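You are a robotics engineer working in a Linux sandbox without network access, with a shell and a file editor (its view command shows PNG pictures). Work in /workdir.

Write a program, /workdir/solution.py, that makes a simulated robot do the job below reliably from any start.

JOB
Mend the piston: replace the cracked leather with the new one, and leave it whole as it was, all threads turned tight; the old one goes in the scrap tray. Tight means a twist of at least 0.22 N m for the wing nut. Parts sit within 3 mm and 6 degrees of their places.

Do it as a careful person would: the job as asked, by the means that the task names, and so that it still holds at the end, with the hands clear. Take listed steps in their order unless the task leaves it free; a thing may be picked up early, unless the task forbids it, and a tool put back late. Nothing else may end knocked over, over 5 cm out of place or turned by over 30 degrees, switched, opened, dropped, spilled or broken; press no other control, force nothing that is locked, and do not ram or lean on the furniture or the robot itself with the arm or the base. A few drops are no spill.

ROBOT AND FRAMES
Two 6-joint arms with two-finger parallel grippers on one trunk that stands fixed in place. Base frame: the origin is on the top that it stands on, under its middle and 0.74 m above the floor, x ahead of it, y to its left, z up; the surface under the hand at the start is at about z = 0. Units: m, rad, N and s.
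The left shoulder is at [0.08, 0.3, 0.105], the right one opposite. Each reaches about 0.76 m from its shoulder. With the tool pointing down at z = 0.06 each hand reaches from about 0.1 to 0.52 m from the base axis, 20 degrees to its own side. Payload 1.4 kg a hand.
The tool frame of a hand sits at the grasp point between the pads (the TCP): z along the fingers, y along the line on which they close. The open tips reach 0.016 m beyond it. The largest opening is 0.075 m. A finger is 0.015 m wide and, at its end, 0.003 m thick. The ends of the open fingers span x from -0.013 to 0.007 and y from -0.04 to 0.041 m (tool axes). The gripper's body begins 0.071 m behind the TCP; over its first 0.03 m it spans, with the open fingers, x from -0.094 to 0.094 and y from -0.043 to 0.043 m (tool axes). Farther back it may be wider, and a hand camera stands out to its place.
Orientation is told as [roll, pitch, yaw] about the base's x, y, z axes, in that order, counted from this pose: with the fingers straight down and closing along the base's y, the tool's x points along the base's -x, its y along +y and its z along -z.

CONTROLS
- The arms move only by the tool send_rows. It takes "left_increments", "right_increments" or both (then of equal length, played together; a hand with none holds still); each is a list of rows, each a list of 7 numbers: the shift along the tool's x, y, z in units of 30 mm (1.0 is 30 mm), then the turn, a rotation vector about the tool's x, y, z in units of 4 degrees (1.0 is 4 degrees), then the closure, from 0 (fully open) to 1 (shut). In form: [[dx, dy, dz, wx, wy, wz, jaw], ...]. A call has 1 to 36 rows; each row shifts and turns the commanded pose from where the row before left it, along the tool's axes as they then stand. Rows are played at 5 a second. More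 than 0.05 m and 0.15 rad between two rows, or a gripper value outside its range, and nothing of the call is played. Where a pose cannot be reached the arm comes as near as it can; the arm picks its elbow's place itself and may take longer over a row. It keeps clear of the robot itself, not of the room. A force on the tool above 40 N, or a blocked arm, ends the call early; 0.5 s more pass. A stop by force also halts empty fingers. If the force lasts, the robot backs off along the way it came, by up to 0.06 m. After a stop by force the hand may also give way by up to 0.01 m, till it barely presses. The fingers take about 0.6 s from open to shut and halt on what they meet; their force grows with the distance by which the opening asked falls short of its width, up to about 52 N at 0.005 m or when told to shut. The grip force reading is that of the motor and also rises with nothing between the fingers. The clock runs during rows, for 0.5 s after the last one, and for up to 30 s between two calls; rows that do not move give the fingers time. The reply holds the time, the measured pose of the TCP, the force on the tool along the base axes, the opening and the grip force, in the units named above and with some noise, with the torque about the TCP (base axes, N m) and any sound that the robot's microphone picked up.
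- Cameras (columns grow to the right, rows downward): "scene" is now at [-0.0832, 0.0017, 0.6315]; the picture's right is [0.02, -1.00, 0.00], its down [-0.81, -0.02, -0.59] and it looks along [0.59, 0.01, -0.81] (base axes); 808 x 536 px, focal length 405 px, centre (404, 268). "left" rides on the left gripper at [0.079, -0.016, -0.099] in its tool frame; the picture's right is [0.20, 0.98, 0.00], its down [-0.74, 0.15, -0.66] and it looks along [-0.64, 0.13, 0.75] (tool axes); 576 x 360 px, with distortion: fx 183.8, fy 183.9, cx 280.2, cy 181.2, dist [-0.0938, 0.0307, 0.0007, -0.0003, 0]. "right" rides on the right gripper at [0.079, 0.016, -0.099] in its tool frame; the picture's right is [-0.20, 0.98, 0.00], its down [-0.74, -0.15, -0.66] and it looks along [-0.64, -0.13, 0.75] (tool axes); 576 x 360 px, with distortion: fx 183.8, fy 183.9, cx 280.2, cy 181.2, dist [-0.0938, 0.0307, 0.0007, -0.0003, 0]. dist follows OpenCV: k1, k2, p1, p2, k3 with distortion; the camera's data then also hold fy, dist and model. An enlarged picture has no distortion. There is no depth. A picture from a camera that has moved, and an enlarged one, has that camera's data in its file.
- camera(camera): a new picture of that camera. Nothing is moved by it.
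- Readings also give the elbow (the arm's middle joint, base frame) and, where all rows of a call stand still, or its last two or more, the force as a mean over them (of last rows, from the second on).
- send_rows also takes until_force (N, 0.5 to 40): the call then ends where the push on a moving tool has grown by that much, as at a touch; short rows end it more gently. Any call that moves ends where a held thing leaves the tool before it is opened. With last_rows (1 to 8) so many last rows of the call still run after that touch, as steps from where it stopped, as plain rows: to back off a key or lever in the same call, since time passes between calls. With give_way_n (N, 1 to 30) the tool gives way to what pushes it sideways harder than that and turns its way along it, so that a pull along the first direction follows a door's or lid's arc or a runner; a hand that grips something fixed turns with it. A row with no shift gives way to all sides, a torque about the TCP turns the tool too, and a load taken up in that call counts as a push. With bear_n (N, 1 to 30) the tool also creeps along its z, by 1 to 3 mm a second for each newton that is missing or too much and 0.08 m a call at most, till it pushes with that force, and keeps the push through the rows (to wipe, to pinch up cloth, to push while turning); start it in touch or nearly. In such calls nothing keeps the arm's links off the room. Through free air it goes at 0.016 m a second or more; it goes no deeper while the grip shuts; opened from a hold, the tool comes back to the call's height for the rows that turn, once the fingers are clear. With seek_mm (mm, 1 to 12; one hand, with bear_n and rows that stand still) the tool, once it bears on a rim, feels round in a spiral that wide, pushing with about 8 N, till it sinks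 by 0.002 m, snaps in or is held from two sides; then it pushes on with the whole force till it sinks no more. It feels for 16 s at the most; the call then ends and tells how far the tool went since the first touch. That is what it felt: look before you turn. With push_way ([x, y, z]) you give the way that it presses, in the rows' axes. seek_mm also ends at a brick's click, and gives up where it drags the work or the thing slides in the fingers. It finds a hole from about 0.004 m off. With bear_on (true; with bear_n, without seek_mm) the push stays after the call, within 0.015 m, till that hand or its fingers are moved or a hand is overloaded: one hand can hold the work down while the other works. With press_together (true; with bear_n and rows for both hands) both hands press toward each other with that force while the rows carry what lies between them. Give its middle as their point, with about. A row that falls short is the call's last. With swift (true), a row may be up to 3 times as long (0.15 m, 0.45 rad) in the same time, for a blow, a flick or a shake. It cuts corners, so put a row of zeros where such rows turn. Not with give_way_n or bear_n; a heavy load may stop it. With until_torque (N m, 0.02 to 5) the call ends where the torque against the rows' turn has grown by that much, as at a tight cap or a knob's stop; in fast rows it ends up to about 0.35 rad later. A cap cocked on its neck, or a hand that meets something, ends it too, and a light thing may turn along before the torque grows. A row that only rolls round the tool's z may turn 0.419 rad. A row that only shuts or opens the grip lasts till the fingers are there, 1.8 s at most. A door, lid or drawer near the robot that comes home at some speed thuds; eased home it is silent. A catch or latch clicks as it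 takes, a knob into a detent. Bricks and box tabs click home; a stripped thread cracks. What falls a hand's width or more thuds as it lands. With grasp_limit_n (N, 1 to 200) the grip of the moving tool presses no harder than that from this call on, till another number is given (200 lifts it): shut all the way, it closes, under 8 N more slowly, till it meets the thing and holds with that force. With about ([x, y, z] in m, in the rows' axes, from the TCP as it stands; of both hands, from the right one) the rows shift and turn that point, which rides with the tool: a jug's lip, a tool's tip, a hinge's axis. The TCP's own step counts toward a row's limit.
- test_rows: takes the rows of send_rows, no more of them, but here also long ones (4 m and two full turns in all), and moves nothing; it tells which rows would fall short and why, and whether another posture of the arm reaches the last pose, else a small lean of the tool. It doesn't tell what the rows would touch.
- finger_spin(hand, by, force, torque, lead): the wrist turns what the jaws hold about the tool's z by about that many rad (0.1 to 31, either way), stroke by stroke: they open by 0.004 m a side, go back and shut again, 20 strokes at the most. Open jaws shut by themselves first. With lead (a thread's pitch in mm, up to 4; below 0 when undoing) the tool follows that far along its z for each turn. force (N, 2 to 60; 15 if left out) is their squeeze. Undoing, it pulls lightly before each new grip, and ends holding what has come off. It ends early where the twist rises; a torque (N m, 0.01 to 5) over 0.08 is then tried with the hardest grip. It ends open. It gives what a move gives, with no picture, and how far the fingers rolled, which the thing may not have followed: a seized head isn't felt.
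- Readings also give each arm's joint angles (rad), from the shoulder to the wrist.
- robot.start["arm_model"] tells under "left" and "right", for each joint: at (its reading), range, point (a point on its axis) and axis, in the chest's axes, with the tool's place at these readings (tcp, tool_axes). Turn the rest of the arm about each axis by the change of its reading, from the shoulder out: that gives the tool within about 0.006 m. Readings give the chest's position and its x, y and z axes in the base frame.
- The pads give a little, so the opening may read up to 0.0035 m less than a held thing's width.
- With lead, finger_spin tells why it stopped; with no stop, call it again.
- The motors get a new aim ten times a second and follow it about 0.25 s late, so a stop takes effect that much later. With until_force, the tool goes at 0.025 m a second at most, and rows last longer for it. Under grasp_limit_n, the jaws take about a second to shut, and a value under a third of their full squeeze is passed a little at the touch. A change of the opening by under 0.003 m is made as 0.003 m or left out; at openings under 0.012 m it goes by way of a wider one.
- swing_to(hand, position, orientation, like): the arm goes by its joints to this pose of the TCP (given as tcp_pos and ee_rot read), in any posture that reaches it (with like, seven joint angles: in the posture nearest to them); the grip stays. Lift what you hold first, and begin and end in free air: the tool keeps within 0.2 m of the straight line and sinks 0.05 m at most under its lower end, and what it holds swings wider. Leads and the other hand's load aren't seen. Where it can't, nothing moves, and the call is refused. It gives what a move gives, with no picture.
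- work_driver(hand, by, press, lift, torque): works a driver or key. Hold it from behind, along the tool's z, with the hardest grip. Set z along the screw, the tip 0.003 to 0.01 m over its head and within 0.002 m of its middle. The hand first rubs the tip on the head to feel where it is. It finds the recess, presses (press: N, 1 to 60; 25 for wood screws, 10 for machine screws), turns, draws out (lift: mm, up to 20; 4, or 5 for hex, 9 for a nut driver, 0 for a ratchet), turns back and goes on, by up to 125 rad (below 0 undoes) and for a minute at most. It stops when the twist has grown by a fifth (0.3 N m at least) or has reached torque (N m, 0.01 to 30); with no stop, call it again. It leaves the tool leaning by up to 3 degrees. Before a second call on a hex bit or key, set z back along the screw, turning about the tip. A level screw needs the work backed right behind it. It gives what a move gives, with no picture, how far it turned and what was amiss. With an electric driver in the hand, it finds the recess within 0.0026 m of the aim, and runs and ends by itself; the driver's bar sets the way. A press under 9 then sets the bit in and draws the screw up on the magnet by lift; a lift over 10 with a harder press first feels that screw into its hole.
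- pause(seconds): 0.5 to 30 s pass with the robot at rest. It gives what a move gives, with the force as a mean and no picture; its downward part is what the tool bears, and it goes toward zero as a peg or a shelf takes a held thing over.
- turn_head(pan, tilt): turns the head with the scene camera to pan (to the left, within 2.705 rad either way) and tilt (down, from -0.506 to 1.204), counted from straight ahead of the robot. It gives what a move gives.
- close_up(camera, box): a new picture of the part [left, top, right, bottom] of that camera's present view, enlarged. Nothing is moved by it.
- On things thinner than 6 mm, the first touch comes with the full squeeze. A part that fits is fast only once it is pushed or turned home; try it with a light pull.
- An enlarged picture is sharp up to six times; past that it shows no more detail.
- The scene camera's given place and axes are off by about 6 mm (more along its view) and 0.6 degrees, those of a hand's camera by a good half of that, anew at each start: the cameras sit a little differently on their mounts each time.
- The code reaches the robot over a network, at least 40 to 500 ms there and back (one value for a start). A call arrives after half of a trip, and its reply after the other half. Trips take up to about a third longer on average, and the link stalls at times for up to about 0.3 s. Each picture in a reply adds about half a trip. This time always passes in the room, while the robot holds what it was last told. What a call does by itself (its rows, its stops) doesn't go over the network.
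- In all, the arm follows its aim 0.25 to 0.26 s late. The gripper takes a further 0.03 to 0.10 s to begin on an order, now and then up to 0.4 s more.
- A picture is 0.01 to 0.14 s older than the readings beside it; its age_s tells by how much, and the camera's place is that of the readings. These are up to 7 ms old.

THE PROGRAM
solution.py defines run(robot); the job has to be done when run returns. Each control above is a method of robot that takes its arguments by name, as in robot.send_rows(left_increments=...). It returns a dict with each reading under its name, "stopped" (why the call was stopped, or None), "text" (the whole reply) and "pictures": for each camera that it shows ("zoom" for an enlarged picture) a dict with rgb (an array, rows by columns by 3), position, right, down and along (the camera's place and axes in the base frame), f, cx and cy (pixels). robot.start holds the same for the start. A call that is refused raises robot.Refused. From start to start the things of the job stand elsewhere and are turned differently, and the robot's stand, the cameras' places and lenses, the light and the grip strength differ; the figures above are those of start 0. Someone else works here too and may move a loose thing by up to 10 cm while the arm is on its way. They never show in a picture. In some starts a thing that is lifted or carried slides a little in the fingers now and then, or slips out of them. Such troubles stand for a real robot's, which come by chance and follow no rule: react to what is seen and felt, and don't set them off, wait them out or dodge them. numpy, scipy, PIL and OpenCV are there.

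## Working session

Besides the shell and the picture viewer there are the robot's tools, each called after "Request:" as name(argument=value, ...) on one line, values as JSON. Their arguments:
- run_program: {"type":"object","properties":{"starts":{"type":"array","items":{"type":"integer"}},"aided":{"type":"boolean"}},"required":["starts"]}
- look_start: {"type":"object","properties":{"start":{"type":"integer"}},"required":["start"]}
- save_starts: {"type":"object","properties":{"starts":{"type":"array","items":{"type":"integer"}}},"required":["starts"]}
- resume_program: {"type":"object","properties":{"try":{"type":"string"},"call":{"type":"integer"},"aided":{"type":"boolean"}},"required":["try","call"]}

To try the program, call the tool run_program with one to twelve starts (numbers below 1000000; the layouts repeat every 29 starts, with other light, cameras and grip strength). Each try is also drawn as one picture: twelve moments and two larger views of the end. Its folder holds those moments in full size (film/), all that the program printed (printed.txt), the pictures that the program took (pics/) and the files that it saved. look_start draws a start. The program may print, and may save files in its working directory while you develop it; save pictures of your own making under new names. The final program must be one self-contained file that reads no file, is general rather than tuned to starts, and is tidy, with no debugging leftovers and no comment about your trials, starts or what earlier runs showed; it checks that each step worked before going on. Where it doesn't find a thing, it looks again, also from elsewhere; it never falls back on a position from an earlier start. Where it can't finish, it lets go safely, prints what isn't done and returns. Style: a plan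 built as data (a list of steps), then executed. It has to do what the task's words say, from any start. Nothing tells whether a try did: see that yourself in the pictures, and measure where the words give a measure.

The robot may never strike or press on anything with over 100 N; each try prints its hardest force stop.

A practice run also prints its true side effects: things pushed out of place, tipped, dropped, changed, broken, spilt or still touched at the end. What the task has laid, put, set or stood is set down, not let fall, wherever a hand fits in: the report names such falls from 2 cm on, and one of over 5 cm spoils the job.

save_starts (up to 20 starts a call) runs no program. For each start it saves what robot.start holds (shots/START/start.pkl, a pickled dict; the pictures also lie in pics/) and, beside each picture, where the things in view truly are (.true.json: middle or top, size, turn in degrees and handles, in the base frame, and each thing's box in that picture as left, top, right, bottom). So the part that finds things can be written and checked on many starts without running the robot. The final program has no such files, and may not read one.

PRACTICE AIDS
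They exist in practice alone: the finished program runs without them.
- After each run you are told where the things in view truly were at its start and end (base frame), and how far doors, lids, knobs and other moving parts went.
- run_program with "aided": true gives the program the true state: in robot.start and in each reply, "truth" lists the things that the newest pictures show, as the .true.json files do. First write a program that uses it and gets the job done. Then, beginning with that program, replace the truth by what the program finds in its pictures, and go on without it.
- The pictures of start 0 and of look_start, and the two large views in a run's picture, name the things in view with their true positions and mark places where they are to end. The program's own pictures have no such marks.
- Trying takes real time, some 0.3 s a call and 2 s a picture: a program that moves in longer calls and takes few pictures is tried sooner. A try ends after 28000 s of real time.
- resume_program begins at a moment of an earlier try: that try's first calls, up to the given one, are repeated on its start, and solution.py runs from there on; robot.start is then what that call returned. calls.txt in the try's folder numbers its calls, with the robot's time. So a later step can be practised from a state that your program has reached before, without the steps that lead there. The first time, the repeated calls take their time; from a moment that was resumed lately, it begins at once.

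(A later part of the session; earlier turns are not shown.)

```bash
cd /workdir/dev; ls; wc -l c*.py dbg.py ecommon.py e6.py e9.py e12.py e13.py e14.py resume.py off.py; cat c1_base.py c2_vision.py
```

```text
arm0.py
b.sh
c1_base.py
c2_vision.py
c3_parts.py
c4_arm.py
dbg.py
e1.py
e10.py
e11.py
e12.py
e13.py
e14.py
e2.py
e3.py
e4.py
e5.py
e6.py
e7.py
e8.py
e9.py
ecommon.py
g1.py
g10.py
g2.py
g3.py
g4.py
g5.py
g6.py
g7.py
g8.py
g9.py
kin.py
last.sh
mont.py
off.py
resume.py
vis0.py
   82 c1_base.py
  189 c2_vision.py
   54 c3_parts.py
  171 c4_arm.py
   24 dbg.py
   51 ecommon.py
   73 e6.py
   38 e9.py
   22 e12.py
   27 e13.py
   23 e14.py
    8 resume.py
   19 off.py
  781 total
"""Mend the piston: strip its rod, swap the cracked leather for the new one, build it up again."""
from dataclasses import dataclass
from functools import lru_cache

import cv2
import numpy as np
from scipy.spatial.transform import Rotation

MM = 1e-3
DEG = np.pi / 180
X, Y, Z = np.eye(3)
TOOL_DOWN = np.diag([-1.0, 1.0, -1.0])


class Trouble(Exception):
    """A step did not work out."""


# ---------------------------------------------------------------- geometry

def norm(v):
    return float(np.linalg.norm(v))


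def unit(v):
    return v / np.maximum(np.linalg.norm(v, axis=-1, keepdims=True), 1e-12)


def rotation(vector):
    return Rotation.from_rotvec(vector).as_matrix()


def rotvec(matrix):
    return Rotation.from_matrix(matrix).as_rotvec()


def angle(a, b):
    return float(np.arctan2(norm(np.cross(a, b)), a @ b))


def swing(a, b):
    """The shortest rotation that takes direction a to direction b."""
    return rotation(unit(np.cross(a, b)) * angle(a, b))


def wrap(value, period=2 * np.pi):
    return (value + period / 2) % period - period / 2


class Pose:
    """A rigid frame with origin p and axes R."""

    def __init__(self, p=(0, 0, 0), R=np.eye(3)):
        self.p, self.R = np.array(p, float), np.array(R, float)

    def __matmul__(self, other):
        return Pose(self(other.p), self.R @ other.R)

    def __call__(self, points):
        return np.asarray(points) @ self.R.T + self.p

    @property
    def axis(self):
        return self.R[:, 2]

    def inverse(self):
        return Pose(-self.R.T @ self.p, self.R.T)

    def shifted(self, by):
        return Pose(self.p + by, self.R)

    def raised(self, height):
        return self.shifted(self.axis * height)

    def turned(self, matrix, about):
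        return Pose(about + matrix @ (self.p - about), matrix @ self.R)

    def toward(self, other, share):
        return Pose(self.p + (other.p - self.p) * share,
                    self.R @ rotation(rotvec(self.R.T @ other.R) * share))


# ---------------------------------------------------------------- seeing

class Shape:
    """Edge model, in mm: turned profiles (radius, height), a pair of flat wings, free lines."""
    CELL = 0.1
    WING = 2.0

    def __init__(self, profiles=(), wing=None, lines=(), step=1.2):
        self.profiles = [np.array(p, float) for p in profiles]
        self.round = wing is None and not lines
        self.step = step
        self.solid = self._raster(self.profiles)
        self.wing = None if wing is None else self._raster([np.array(wing, float)])
        lines = list(lines)
        if wing is not None:
            lines += [[(side * r, face * self.WING, z) for r, z in wing] for side in (-1, 1) for face in (-1, 1)]
        edges = [self._line(a, b) for line in lines for a, b in zip(line, line[1:])]
        edges += [self._circle(r, z) for p in self.profiles for r, z in p if r > 0]
        self.fixed = np.vstack(edges)

    def _raster(self, polygons):
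        cells = np.zeros((1800, 320), np.uint8)
        for polygon in polygons:
            cv2.fillPoly(cells, [np.round((polygon + [0, 1]) / self.CELL).astype(np.int32)], 1)
        return cv2.erode(cells, np.ones((5, 5), np.uint8)) > 0

    def _line(self, a, b):
        a, b = np.array(a, float), np.array(b, float)
        n = max(2, int(norm(b - a) / self.step))
        return np.c_[a + np.outer((np.arange(n) + 0.5) / n, b - a), np.tile(unit(b - a), (n, 1))]

    def _circle(self, r, z):
        t = np.linspace(0, 2 * np.pi, max(30, int(2 * np.pi * r / self.step)), endpoint=False)
        return np.c_[r * np.cos(t), r * np.sin(t), z + 0 * t, -np.sin(t), np.cos(t), 0 * t]

    def _outlines(self, eye):
        distance, bearing = np.hypot(*eye[:2]), np.arctan2(eye[1], eye[0])
        for profile in self.profiles:
            for (r0, z0), (r1, z1) in zip(profile, profile[1:]):
                if z1 - z0 > 1.5:
                    cosine = (r0 + (r1 - r0) / (z1 - z0) * (eye[2] - z0)) / max(distance, 1e-6)
                    if abs(cosine) < 1:
                        for t in (bearing + np.arccos(cosine), bearing - np.arccos(cosine)):
                            yield self._line((r0 * np.cos(t), r0 * np.sin(t), z0), (r1 * np.cos(t), r1 * np.sin(t), z1))

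    def _inside(self, cells, r, z):
        return cells[np.clip(((z + 1) / self.CELL).astype(int), 0, cells.shape[0] - 1),
                     np.clip((r / self.CELL).astype(int), 0, cells.shape[1] - 1)]

    def hides(self, points, eye):
        """Which of the points (m, own frame) lie behind this shape, as seen from eye."""
        reach = np.r_[np.arange(0.5, 8, 0.5), np.arange(8, 90, 1.5)]
        x, y, z = np.moveaxis(points[:, None] / MM + unit(eye - points)[:, None] * reach[:, None], 2, 0)
        hit = self._inside(self.solid, np.hypot(x, y), z)
        if self.wing is not None:
            hit |= (abs(y) < self.WING - 0.2) & self._inside(self.wing, abs(x), z)
        return hit.any(1)

    def edges(self, eye):
        """Points (m) and directions of the edges that show from eye."""
        edges = np.vstack([self.fixed, *self._outlines(eye / MM)])
        edges = edges[~self.hides(edges[:, :3] * MM, eye)]
        return edges[:, :3] * MM, edges[:, 3:]


class View:
    """A picture with its camera; the camera's z looks along, x is right and y is down."""

    def __init__(self, picture, shift=0.0):
        axes = np.array([picture["right"], picture["down"], picture["along"]], float).T
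        self.camera = Pose(np.array(picture["position"]) + shift, Rotation.from_matrix(axes).as_matrix())
        self.f, self.centre = picture["f"], np.array([picture["cx"], picture["cy"]]) - 0.5
        self.dist = picture.get("dist", (0, 0))
        self.rgb = np.asarray(picture["rgb"])
        self.size = np.array(self.rgb.shape[1::-1])
        self.image = cv2.GaussianBlur(self.rgb.astype(np.float32), (0, 0), 0.8)
        self.covers = []
        self._directions = None

    def project(self, points):
        v = self.camera.inverse()(points)
        flat = v[..., :2] / np.maximum(v[..., 2:], 1e-3)
        r2 = np.minimum((flat ** 2).sum(-1, keepdims=True), 6)
        return self.centre + self.f * flat * (1 + self.dist[0] * r2 + self.dist[1] * r2 ** 2)

    def shows(self, pixels, margin=4):
        return ((pixels > margin) & (pixels < self.size - 1 - margin)).all(-1)

    def sample(self, pixels):
        pixels = pixels.astype(np.float32)
        return cv2.remap(self.image, pixels[..., 0], pixels[..., 1], cv2.INTER_LINEAR, borderMode=cv2.BORDER_REPLICATE)

    def directions(self):
        """Per pixel, the direction of the edge there as a doubled angle, weighted by its clearness."""
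        if self._directions is None:
            image = cv2.GaussianBlur(np.sqrt(self.image + 4), (0, 0), 0.7)
            gx, gy = cv2.Sobel(image, cv2.CV_32F, 1, 0) / 8, cv2.Sobel(image, cv2.CV_32F, 0, 1) / 8
            xx, yy, xy = (gx * gx).sum(2), (gy * gy).sum(2), (gx * gy).sum(2)
            total = xx + yy + 0.12 ** 2
            self._directions = cv2.GaussianBlur(np.dstack([(xx - yy) / total, 2 * xy / total]), (0, 0), 1.5)
        return self._directions

    def outline(self, shape, pose):
        """The shape's edges that show here: their points in space, pixels and pixel normals."""
        points, tangents = shape.edges(pose.inverse()(self.camera.p))
        points, tangents = pose(points), tangents @ pose.R.T
        pixels = self.project(points)
        keep = self.shows(pixels)
        for cover, at in self.covers:
            keep &= ~cover.hides(at.inverse()(points), at.inverse()(self.camera.p))
        points, pixels = points[keep], pixels[keep]
        along = unit(self.project(points + tangents[keep] * 1e-4) - pixels)
        return points, pixels, np.c_[-along[:, 1], along[:, 0]]

    def match(self, pixels, normals, reach):
        """How far along each normal the nearest edge of the picture lies, and how clear it is."""
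        steps = np.arange(-np.ceil(2 * reach) - 1, np.ceil(2 * reach) + 1.1, 0.5)
        line = pixels[:, None] + normals[:, None] * steps[:, None]
        across = np.c_[normals[:, 1], -normals[:, 0]][:, None]
        colours = sum(self.sample(line + across * k) for k in (-2, 0, 2)) / 3
        slope = np.linalg.norm(colours[:, 2:] - colours[:, :-2], axis=2)
        a, b, c = slope[:, :-2], slope[:, 1:-1], slope[:, 2:]
        strength = np.where((b >= c) & (b > a), b, 0) / (2 * np.sqrt(colours[:, 2:-2].mean(2) + 4))
        best = (strength / (strength + 0.3) * np.exp(-0.5 * (steps[2:-2] / reach) ** 2)).argmax(1)
        pick = np.arange(len(best)), best
        fine = np.clip(0.5 * (a - c)[pick] / np.minimum((a - 2 * b + c)[pick], -1e-6), -0.5, 0.5)
        return steps[2:-2][best] + 0.5 * fine, np.clip((strength[pick] - 0.08) / 0.2, 0, 1)


def search(view, shape, guesses, reach, depths=(0,)):
    """Slide each guess over the picture by up to reach; gives (score, pose), best first."""
    field, found = view.directions(), []
    for guess in guesses:
        points, _, normals = view.outline(shape, guess)
        if len(points) < 20:
            continue
        sight = points.mean(0) - view.camera.p
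        doubled = np.c_[normals[:, 0] ** 2 - normals[:, 1] ** 2, 2 * normals[:, 0] * normals[:, 1]]
        for depth in depths:
            back = unit(sight) * depth
            scale = (sight + back) @ view.camera.axis / view.f
            span = int(min(reach / scale, 300)) + 1
            pixels = np.round(view.project(points + back)).astype(int)
            low, high = pixels.min(0), pixels.max(0) + 1
            template = np.zeros((*(high - low)[::-1], 2), np.float32)
            np.add.at(template, tuple((pixels - low).T[::-1]), doubled)
            move = np.array([[1, 0, span - low[0]], [0, 1, span - low[1]]], np.float32)
            window = cv2.warpAffine(field, move, tuple(int(v) for v in high - low + 2 * span), flags=cv2.INTER_NEAREST)
            _, score, _, where = cv2.minMaxLoc(cv2.matchTemplate(window, template, cv2.TM_CCORR))
            slide = view.camera.R[:, :2] @ (np.array(where) - span) * scale
            found.append((score / len(points), guess.shifted(back + slide)))
    return sorted(found, key=lambda entry: -entry[0])


def refine(views, shape, pose, tilt=10 * DEG, reaches=(5, 3, 2, 1.5, 1.2)):
    """Fit the shape's edges to those of the pictures; gives the share that agrees, and the pose.

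    tilt tells how far the axis is expected to differ from that of the given pose."""
    first, share = pose, 0.0
    for reach in reaches:
        outlines = [(view, *view.outline(shape, pose)) for view in views]
        outlines = [entry for entry in outlines if len(entry[1])]
        if sum(len(entry[1]) for entry in outlines) < 20:
            return 0.0, pose
        middle = np.vstack([entry[1] for entry in outlines]).mean(0)
        rows = []
        for view, points, pixels, normals in outlines:
            shift = np.stack([((view.project(points + e * 1e-5) - pixels) * normals).sum(1) for e in np.eye(3)], 1) / 1e-5
            rows.append(np.c_[shift, np.cross(points - middle, shift) @ pose.R, np.c_[view.match(pixels, normals, reach)]])
        rows = np.vstack(rows)
        jacobian, miss, clear = rows[:, :6], rows[:, 6], rows[:, 7]
        stiff = np.array([1e4, 1e4, 1e4, 10 / tilt ** 2, 10 / tilt ** 2, 1e12 if shape.round else 100])
        pull = stiff * np.r_[0, 0, 0, rotvec(pose.R.T @ first.R)[:2], 0]
        change = np.zeros(6)
        for _ in range(5):
            weighted = jacobian.T * clear / (1 + ((miss - jacobian @ change) / (reach / 2)) ** 2)
            change = np.linalg.solve(weighted @ jacobian + np.diag(stiff), weighted @ miss + pull)
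        pose = pose.turned(rotation(pose.R @ change[3:]), middle).shifted(change[:3])
        share = float((clear * (abs(miss - jacobian @ change) < 1)).mean())
    return share, pose


def locate(view, shape, guesses, reach, depth, tilt=10 * DEG):
    """Find the shape within reach (across the view) and depth (along it) of one of the guesses."""
    depths = np.linspace(-depth, depth, 2 * int(np.ceil(depth / 0.005)) + 1)
    fits = [refine([view], shape, pose, tilt) for _, pose in search(view, shape, guesses, reach, depths)[:3]]
    return max(fits, key=lambda fit: fit[0], default=(0.0, guesses[0]))
```

```bash
cd /workdir/dev; cat c3_parts.py c4_arm.py
```

```text
# ---------------------------------------------------------------- the things

@dataclass(frozen=True)
class Part:
    name: str
    profile: tuple      # (radius, height) in mm, around its section
    seat: float         # height of its foot on the rod
    width: float        # what the fingers close on
    tips: float         # height of the fingertips over its foot when it is held
    wing: tuple = None

    @property
    def height(self):
        return max(z for _, z in self.wing or self.profile) * MM

    @property
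    def radius(self):
        return max(r for r, _ in self.wing or self.profile) * MM

    @property
    def shape(self):
        return shape_of(self)


CUP = ((5.5, 0), (25.3, 0), (27.5, 2.3), (28.5, 15), (25.5, 15), (24, 3.3), (5.5, 3.3))
OLD = Part("cracked leather", CUP, 0.066, 0.057, 0.004)
NEW = Part("new leather", CUP, 0.066, 0.057, 0.004)
SEAT = Part("brass valve seat", ((5.5, 1), (6.5, 0), (21, 0), (22.5, 2), (22.5, 6), (15, 11), (15, 20.5), (24, 23), (24, 30), (5.5, 30)),
            0.069, 0.048, 0.019)
DISC = Part("red valve disc", ((5.5, 0), (22, 0), (22, 9), (5.5, 9)), 0.099, 0.044, 0.003)
WEIGHT = Part("iron valve weight", ((5.5, 0), (20.5, 0), (20.5, 8), (14, 14), (14, 21), (13, 22), (5.5, 22)),
              0.108, 0.028, 0.014)
COLLAR = Part("steel collar", ((5.5, 0), (10.5, 0), (10.5, 11.3), (9.8, 12), (5.5, 12)), 0.130, 0.021, 0.003)
NUT = Part("wing nut", ((5.25, 0), (12, 0), (9.5, 13), (5.25, 13)), 0.142, 0.023, 0.003,
           wing=((11.3, 4), (24, 11.5), (25, 22), (18.5, 24), (9.5, 13)))

ROD_TOP = 0.152
ROD = ((0, 57.5), (24, 57.5), (24, 66), (5, 66), (5, 135), (5, 148.5), (4, 149), (4, 152), (0, 152))
TIP = 0.014
FINGERS = Shape(lines=[[(6.1, s * 45.4, -13), (7.4, s * 39.1, 12.3), (7.4, s * 37.5, 12.3), (-4.2, s * 37.7, 13.7),
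                        (-16, s * 37.5, -0.4)] for s in (-1, 1)], step=0.4)


@lru_cache(None)
def shape_of(part):
    return Shape([part.profile], part.wing, step=min(1.2, part.radius / MM / 16))


@lru_cache(None)
def piston_with(parts):
    """The rod with these parts on it, without the nut's wings."""
    return Shape([ROD] + [np.array(part.profile) + [0, part.seat / MM] for part in parts])


# ---------------------------------------------------------------- moving

class Arm:
    """One arm with its gripper and hand camera. All poses are in the frame of its own readings."""
    JOINTS = [0, 1, 3, 4, 5, 6]
    FRICTION = np.array([5, 11, 11, 9, 8, 6]) * 1e-3    # how far each joint trails its command, rad
    STIFFNESS = np.array([80, 80, 80, 10, 10, 10])      # N m per rad
    OPEN = 0.075

    def __init__(self, robot, side):
        self.robot, self.side = robot, side
        start = robot.start
        model, chest = start["arm_model"][side], np.array(start["chest position"])
        self.rest, self.range = np.array(model["at"])[self.JOINTS], np.array(model["range"])[self.JOINTS]
        self.pivots, self.axes = np.array(model["point"])[self.JOINTS] + chest, unit(np.array(model["axis"])[self.JOINTS])
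        self.rest_pose = Pose(model["tcp"] + chest, Rotation.from_matrix(np.array(model["tool_axes"]).T).as_matrix())
        self.base = self.pivots[0] * [1, 1, 0]
        self.read(start)
        self.command = self.pose
        self.closure = 0.0
        self.load = 0.0
        self.lens = View(start["pictures"][side])
        self.mount = self.pose.inverse() @ self.lens.camera
        self.mount_error = np.zeros(3)

    def read(self, reply):
        side = self.side
        self.pose = Pose(reply[f"{side}_tcp_pos"], Rotation.from_euler("xyz", reply[f"{side}_ee_rot"]).as_matrix() @ TOOL_DOWN)
        self.joints = self.solve(self.pose, np.array(reply[f"{side}_joint angles"])[self.JOINTS])
        self.force = np.array(reply[f"{side}_contact_force"])
        self.torque = np.array(reply[f"{side}_wrist_torque"])
        self.gap = reply[f"{side}_finger_gap"]
        self.reply = reply

    def forward(self, joints):
        """The tool's pose at these joint angles, and its Jacobian."""
        frame, pivots, axes = Pose(), [], []
        for pivot, axis, turn in zip(self.pivots, self.axes, Rotation.from_rotvec(self.axes * (joints - self.rest)[:, None]).as_matrix()):
            pivots.append(frame(pivot))
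            axes.append(frame.R @ axis)
            frame = frame @ Pose(pivot - turn @ pivot, turn)
        pose = frame @ self.rest_pose
        return pose, np.c_[np.cross(axes, pose.p - np.array(pivots)), axes].T

    def solve(self, pose, joints):
        """The joint angles for a pose, near the given ones; NaN where there are none."""
        for _ in range(30):
            now, jacobian = self.forward(joints)
            error = np.r_[pose.p - now.p, rotvec(pose.R @ now.R.T)]
            if norm(error) < 1e-5:
                return joints
            step = np.linalg.solve(jacobian.T @ jacobian + 1e-6 * np.eye(6), jacobian.T @ error)
            joints = joints + step / max(1, abs(step).max() / 0.4)
        return joints * np.nan

    def slack(self, pose):
        """How far the joint that is nearest to its end stays from it at this pose."""
        joints = self.solve(pose, self.rest)
        return -1.0 if np.isnan(joints).any() else float(np.minimum(joints - self.range[:, 0], self.range[:, 1] - joints).min())

    def within_reach(self, pose, point=(0, 0, 0.005)):
        """The pose, leant outward about a point of the tool as far as the wrist needs it."""
        about = pose(point)
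        axis = unit(np.cross(about - self.base, Z))
        for lean in np.arange(0, 25, 0.5) * DEG:
            leant = pose.turned(rotation(axis * lean), about)
            if self.slack(leant) > 0.02:
                return leant
        raise Trouble("a pose is out of reach")

    def bearing(self, point):
        return float(np.arctan2(*(point - self.base)[1::-1]))

    def play(self, commands, **options):
        """Play commanded poses as rows; tells whether they ran to their end."""
        rows = []
        for command in commands:
            start = self.command
            n = int(max(norm(command.p - start.p) / 0.048, norm(rotvec(start.R.T @ command.R)) / 0.148)) + 1
            for share in np.arange(1, n + 1) / n:
                step = self.command.inverse() @ start.toward(command, share)
                rows.append([float(v) for v in (*step.p / 0.03, *rotvec(step.R) / (4 * DEG), self.closure)])
                self.command = start.toward(command, share)
        for first in range(0, len(rows), 36):
            self.read(self.robot.send_rows(**{f"{self.side}_increments": rows[first:first + 36]}, **options))
            if self.reply["stopped"] or "out of reach" in self.reply["text"]:
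                self.command = self.pose
                return False
        return True

    def sag(self, joints):
        """The lead that the joints need to bear the load."""
        pose, jacobian = self.forward(joints)
        return jacobian.T @ np.r_[Z, np.cross(pose.axis * TIP, Z)] * self.load / self.STIFFNESS

    def follow(self, path, still=1, **options):
        """Go through the poses, leading each joint by its friction."""
        commands, joints = [], self.joints
        for pose in path:
            before, joints = joints, self.solve(pose, joints)
            if np.isnan(joints).any():
                raise Trouble("a pose is out of reach")
            lead = self.sag(joints) + self.FRICTION * np.clip((joints - before) / 1e-3, -1, 1)
            commands.append(self.forward(np.clip(joints + lead, self.range[:, 0] + 0.002, self.range[:, 1] - 0.002))[0])
        return self.play(commands + commands[-1:] * still, **options)

    def line(self, *goals, step=0.02, turn=0.11):
        """Poses along straight lines through the goals; wide turns go the way the joints allow."""
        path, start, joints = [], self.pose, self.joints
        for goal in goals:
            end = self.solve(goal, self.rest)
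            if np.isnan(end).any():
                raise Trouble("a pose is out of reach")
            turning = abs(end - joints)[[0, 5]].sum() + norm(rotvec(start.R.T @ goal.R)) / 2
            n = int(max(norm(goal.p - start.p) / step, min(turning, 1.3 * norm(end - joints)) / turn)) + 1
            for share in np.arange(1, n + 1) / n:
                pose = start.toward(goal, share)
                if turning > 1:
                    pose.R = self.forward(joints + (end - joints) * share)[0].R
                path.append(pose)
            start, joints = goal, end
        return path

    def move(self, *goals, step=0.02, **options):
        return self.follow(self.line(*goals, step=step), **options)

    def settle(self, goal, point=(0, 0, TIP), tolerance=0.5 * MM, rounds=8):
        """Work the joints against their friction till the point (tool frame) is where the goal has it."""
        target = self.solve(goal, self.joints)
        self.bias = self.sag(target)
        for _ in range(rounds):
            if norm(self.pose(point) - goal(point)) < tolerance and norm(rotvec(self.pose.R.T @ goal.R)) < 0.5 * DEG:
                return True
            error = target - self.joints
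            way = np.sign(error) * (abs(error) > 0.6e-3)
            lead = self.solve(self.command, self.joints) - self.joints
            taken_up = np.maximum((lead - self.bias) * way + 0.7e-3, 0.7 * self.FRICTION)
            lead = np.where(way == 0, self.bias + 0.7 * (lead - self.bias), self.bias + way * taken_up + error)
            self.play([self.forward(np.clip(self.joints + lead, self.range[:, 0] + 0.002, self.range[:, 1] - 0.002))[0]] * 2)
        return False

    def grip(self, gap, **options):
        self.closure = float(np.clip(1 - gap / self.OPEN, 0, 1))
        self.play([self.command] * 2, **options)

    def zoom(self, points):
        """An enlarged picture of the hand camera that holds these points."""
        self.lens.camera = self.pose @ self.mount.shifted(self.mount_error)
        return enlarge(self.robot, self.side, self.lens, points, self.pose.R @ self.mount_error)


def enlarge(robot, camera, whole, points, shift=0.0):
    pixels = np.clip(whole.project(points), 0, whole.size)
    low, high = pixels.min(0), pixels.max(0)
    half = whole.size / 2 * np.clip(((high - low) / whole.size).max(), 1 / 6, 0.9)
    middle = np.clip((low + high) / 2, half, whole.size - half)
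    box = [int(round(v)) for v in (*(middle - half), *(middle + half))]
    return View(robot.close_up(camera=camera, box=box)["pictures"]["zoom"], shift)


def around(pose, radius, low, high):
    """Points on a cylinder about the pose's axis."""
    t = np.arange(12) * np.pi / 6
    return pose(np.array([(radius * np.cos(a), radius * np.sin(a), z) for a in t for z in (low, high)]))


def hand_axes(heading, tilt, up=Z):
    """Tool axes with the fingers down, leaning toward the heading, and the camera behind them."""
    return swing(Z, up) @ rotation(Z * heading) @ rotation(-Y * tilt) @ TOOL_DOWN
```

```bash
cd /workdir/dev; cat dbg.py ecommon.py e6.py; cat b.sh last.sh
```

```text
# ======== development only
import builtins, pickle, time, traceback
np.set_printoptions(precision=2,suppress=True,linewidth=200)
_log=open('log.txt','w'); SHOTS={}; _n=[0]; _t0=time.time()
def log(*a): builtins.print(*a,file=_log,flush=True)
def keep(name,v,fits=(),extra=None):
    name='%03d_%s'%(_n[0],name.replace(' ','_')); _n[0]+=1
    cv2.imwrite(name+'.png',v.rgb[...,::-1])
    SHOTS[name]=dict(position=v.camera.p,right=v.camera.R[:,0],down=v.camera.R[:,1],along=v.camera.R[:,2],f=v.f,cx=v.centre[0]+.5,cy=v.centre[1]+.5,dist=list(v.dist),extra=extra,poses=[(p.p,p.R) for s,p in fits])
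    pickle.dump(SHOTS,open('shots.pkl','wb'))
    im=(255*(v.rgb/255.)**.7).astype(np.uint8)
    for s,p in fits:
        for u in v.outline(s,p)[1][::2]: im[int(round(u[1])),int(round(u[0]))]=(0,255,0); im[int(round(u[1]))+1,int(round(u[0]))]=(0,255,0)
    cv2.imwrite('o'+name+'.jpg',im[...,::-1]); return name
def show(a,t='',goal=None):
    g='' if goal is None else 'err %s %s'%((a.pose.p-goal.p)*1e3,rotvec(a.pose.R@goal.R.T)/DEG)
    extra=[l for l in a.reply['text'].split('\n') if not l.startswith(('t:','left_','right_','chest','head','left joints','right joints'))]
    log(t,'t',a.reply['t'],'p',(a.pose.p*1e3).round(1),g,'F',a.force,'T',a.torque,'gap',round(a.gap*1e3,1),a.reply[a.side+'_gripper_force'],a.reply['stopped'] or '',*extra)
def truth(reply,name):
    return next((t for t in reply.get('truth',[]) if t['name']==name),None)
def rel(a,b):
    d=a.inverse()@b; return 'd %s ax %s'%(d.p*1e3,d.axis[:2]/DEG)
def calibrate(a):
    v=a.zoom(a.pose(np.array([[x,y,z] for x in (-.015,.015) for y in (-.05,.05) for z in (-.01,.025)])))
    q,f=locate(v,FINGERS,[a.pose],.012,.012,tilt=.001)
    keep('fingers',v,[(FINGERS,f)]); log('fingers',q,rel(a.pose,f),rotvec(a.pose.R.T@f.R)/DEG)
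    a.mount_error=a.pose.R.T@(a.pose([0,0,.012])-f([0,0,.012]))
def look_rod(a,rod,parts,reach=.006,low=.055):
    sh=piston_with(parts); v=a.zoom(np.vstack([around(rod,.03+reach,low-reach,.1),around(rod,.015+reach,.1,.156+reach)]))
    q,f=locate(v,sh,[rod],reach,reach); n=keep('rod',v,[(sh,f)]); log(n,round(q,2),rel(rod.raised(.15),f.raised(.15))); return f
def look_part(a,part,guess,reach=.005,yaws=(0,)):
    v=a.zoom(around(guess,part.radius+reach,-reach,part.height+reach))
    q,f=locate(v,part.shape,[guess@Pose(R=rotation(Z*y)) for y in yaws],reach,reach); n=keep(part.name,v,[(part.shape,f)])
    log(n,round(q,2),rel(guess,f),'yaw',round(np.arctan2(f.R[1,0],f.R[0,0])/DEG,1),truth(a.reply,part.name)); return f
def look(arm,shape,guess,reach,name,r=.03,lo=0,hi=.03,covers=(),tilt=10*DEG):
    v=arm.zoom(around(guess,r+reach,lo-reach,hi+reach)); v.covers=list(covers); q,f=locate(v,shape,[guess],reach,reach,tilt); n=keep(name,v,[(shape,f)]); log(n,round(q,2),rel(guess,f)); return f
def jerr(a,g): return ((a.joints-a.solve(g,a.joints))*1e3).round(1)
def tr(robot,*names): log([(x['name'][:5],x['centre'],x['yaw'],x['tilt']) for x in robot.camera(camera='scene')['truth'] if x['name'] in [n.name for n in names]])
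def hand(f,z,az,tilt=20*DEG,y=0):
    R=hand_axes(az,tilt,f.axis); return Pose(f([0,0,z])-R@[.0015,y,.013],R)
def both(a,part,held,rod,parts,tilt=5*DEG):
    g=a.pose@held
    v=a.zoom(np.vstack([around(rod,.034,.05,.1),around(g,part.radius+.005,-.005,part.height+.005)]))
    q1,f=locate(v,part.shape,[g],.004,.004); v.covers=[(part.shape,f)]
    sh=piston_with(parts); q2,r=locate(v,sh,[rod],.006,.006,tilt); v.covers=[]
    n=keep('both',v,[(part.shape,f),(sh,r)]); log(n,round(q1,2),round(q2,2),'held',rel(g,f),'rod',rel(rod.raised(.152),r.raised(.152)),'PART',rel(r.raised(.152),f))
    return a.pose.inverse()@f,r
def onrod(a,held,rod,z):
    f=a.pose@held; return Pose(rod([0,0,z]),swing(f.axis,rod.axis)@f.R)@held.inverse()
def pick(a,part,N,az,tilt=20*DEG,y=0,tips=None,gap=.075,force=30):
    tips=tips or part.tips; yaws=np.arange(0,180,10)*DEG if part.wing else (0,)
    f=Pose(N); a.grip(gap); a.move(hand(f,.2,a.bearing(N)),hand(f,part.height+.04,az,tilt,y))
    f=look_part(a,part,f,.02,yaws)
    a.move(hand(f,part.height+.004,az,tilt,y)); f=look_part(a,part,f,.006)
    a.move(hand(f,tips,az,tilt,y),step=.005); a.grip(0,grasp_limit_n=force); show(a,'grip')
    held=a.pose.inverse()@f; a.move(a.pose.shifted(Z*.03)); f=look_part(a,part,a.pose@held,.005); log(rel(a.pose,f))
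    return a.pose.inverse()@f
def wiggle(a,g,axis,radius,turns=2,n=10):
    u=unit(np.cross(axis,X)); w=np.cross(axis,u); t=np.arange(1,turns*n+1)
    return [g.shifted(radius*min(1,k/(turns*n*.7))*(u*np.cos(k*2*np.pi/n)+w*np.sin(k*2*np.pi/n))) for k in t]+[g]
def align(a,part,held,rod,parts,z=.155,off=np.zeros(3)):
    for i in range(4):
        g=onrod(a,held,rod,z).shifted(off); a.move(g,step=.005); held,rod=both(a,part,held,rod,parts,.3*DEG)
        if norm((rod.inverse()((a.pose@held).p-off))[:2])<.0008: break
    return held,rod
def thread(a,part,held,rod,parts,off=np.zeros(3),deep=.143):
    held,rod=align(a,part,held,rod,parts,off=off)
    g=onrod(a,held,rod,deep).shifted(off); foot=lambda: rod.inverse()((a.pose@held).p)[2]
    a.move(g,step=.002); log('   push',round(foot()*1e3,1),a.force)
    for r in (.0015,.003,.0045):
        if foot()<.1465: break
        a.follow(wiggle(a,g,rod.axis,r)); log('   wiggle',r,round(foot()*1e3,1),a.force)
    return both(a,part,held,rod,parts,.5*DEG)
def run(robot):
    a=Arm(robot,'left'); P=np.array(truth(robot.start,'wing nut')['centre'])*[1,1,0]
    a.move(Pose([.3,.36,.15],hand_axes(0,0))); calibrate(a)
    az=a.bearing(P); parts=(OLD,SEAT,DISC,WEIGHT,COLLAR)
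    a.move(Pose([.3,.3,.21],hand_axes(0,15*DEG)),Pose(P+Z*.205,hand_axes(az,15*DEG)))
    rod=look_rod(a,Pose(P),parts+(NUT,),.025)
    nut=look_part(a,NUT,rod.raised(.142),yaws=np.arange(0,180,10)*DEG)
    def at(rod,roll,z): return a.within_reach(Pose(rod([0,0,z]),hand_axes(az+roll,0,rod.axis)))
    rods={}
    for roll in (0,90,-90):
        g=at(rod,roll*DEG,.16)
        a.move(g); show(a,'roll %d'%roll,g); 
        pass
        rods[roll]=look_rod(a,rod,parts+(NUT,))
    def axis(roll):
        c,s=np.cos(roll),np.sin(roll); tip={k:v([0,0,.15]) for k,v in rods.items()}
        p=(tip[90]+tip[-90])/2*(1-c)+tip[0]*c+(tip[90]-tip[-90])/2*s
        return Pose(p,rods[0].R).raised(-.15)
    def pose(roll,z): return at(axis(roll),roll,z)
    def arc(r0,r1,z0,z1,step=.14):
        n=int(abs(r1-r0)/step)+1; return [pose(r0+(r1-r0)*(i+1)/n,z0+(z1-z0)*(i+1)/n) for i in range(n)]
    roll=wrap(np.arctan2(nut.R[1,0],nut.R[0,0])-az,np.pi); foot=.142; here=-90*DEG
    for k in range(20):
        z=foot+.012
        a.follow(arc(here,roll,z,z)); show(a,'ready',pose(roll,z))
        a.grip(0,grasp_limit_n=200 if k==0 else 15); show(a,'grip')
        if k==0:
            for i in range(0):
                a.follow(arc(roll,roll+.04,z,z,.02)); roll+=.04; show(a,'  break',pose(roll,z))
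        a.follow(arc(roll,90*DEG,z,z+.0007)); here=90*DEG; show(a,'turned',pose(here,z))
        z0=a.pose.p[2]; a.play([a.command.shifted(Z*.008)]*2); show(a,'pull %.1f'%((a.pose.p[2]-z0)*1e3))
        free=a.pose.p[2]-z0>.004
        r=look_rod(a,axis(here),parts)
        n=look_part(a,NUT,Pose(r([0,0,foot+free*.005]),a.pose.R@TOOL_DOWN),yaws=np.arange(-40,41,10)*DEG)
        foot=r.inverse()(n.p)[2]; log('k',k,'foot',round(foot*1e3,2),'in hand',rel(a.pose,n))
        if free: break
        a.play([a.command.shifted(-Z*.008)]); a.grip(.075)
        roll=-90*DEG+wrap(np.arctan2(n.R[1,0],n.R[0,0])-az-here,np.pi)
    held=a.pose.inverse()@n
    a.move(a.within_reach(a.pose.shifted(Z*.03)),step=.005); show(a,'up')
    def park(part,held,spot):
        goal=Pose(spot,rotation(Z*a.bearing(np.array(spot))))@held.inverse()
        top=a.within_reach(Pose([*goal.p[:2],a.pose.p[2]],goal.R))
        a.move(top,goal.shifted(Z*.025)); show(a,'over',goal.shifted(Z*.025))
        f=look_part(a,part,a.pose@held,.004); log('in hand',rel(a.pose,f))
        a.move(goal.shifted(-Z*.02),step=.003,until_force=4); show(a,'touch',goal)
        f=look_part(a,part,a.pose@held,.004); 
        a.grip(.075); f=look_part(a,part,f,.004); log('table in tool frame',rel(a.pose,f))
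        for i in range(2):
            a.move(a.pose.shifted(-Z*.02),step=.003,until_force=4); show(a,'tips down')
        f=look_part(a,part,f,.004); log('tips on table',rel(a.pose,f),'depth',(f.axis@(a.pose.p-f.p))*1e3,'tilt',angle(-f.axis,a.pose.axis)/DEG)
        a.move(a.pose.shifted(Z*.04)); 
        keep('parked',a.zoom(around(f,part.radius+.006,-.005,part.height+.005)))
        a.move(a.within_reach(Pose([*a.pose.p[:2],.2],a.pose.R)))
    if abs(wrap(np.arctan2(n.R[1,0],n.R[0,0])-az-here))>1.5: held=held@Pose(R=rotation(Z*np.pi))
    park(NUT,held,[.33,.30,0])
    parts=list(parts); spots=[[.3,.38,0],[.39,.39,0],[.26,.46,0],[.35,.49,0],[.37,-.1,.004]]
    for part,spot in zip(parts[::-1],spots):
        tilt=20*DEG
        def hand(rod,z): 
            R=hand_axes(az,tilt,rod.axis); return Pose(rod([0,0,z])-R@[.0015,0,.013],R)
        a.move(hand(rod,.18)); rod=look_rod(a,rod,tuple(parts),.01)
        keep('tip',a.zoom(around(rod,.014,.135,.16)))
        g=hand(rod,part.seat+part.tips+.004); a.move(g); r=look_rod(a,rod,tuple(parts))
        g=hand(r,part.seat+part.tips); a.move(g); a.settle(g,rounds=2); show(a,'at '+part.name,g)
        a.grip(0,grasp_limit_n=25); show(a,'grip')
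        held=a.pose.inverse()@Pose(r([0,0,part.seat]),swing(Z,r.axis)@rotation(Z*az))
        for z in (.01,.16-part.seat-.015,.16-part.seat+.015):
            g=hand(r,part.seat+part.tips+z); a.move(g,step=.005); show(a,'lift',g)
        parts.pop(); f=look_part(a,part,a.pose@held); held=a.pose.inverse()@f; log('held',rel(a.pose,f))
        if part is OLD: break
        park(part,held,spot)
    look_rod(a,rod,())
#!/bin/bash
cd /workdir/dev; cat c[1-4]_*.py dbg.py "$@" > ../solution.py; python3 -m py_compile ../solution.py
#!/bin/bash
n=$(ls -d /workdir/runs/* | tail -1 | xargs basename | cut -c1-3); for d in /workdir/runs/${n}_*; do echo "== $d"; cat $d/log.txt; done
```

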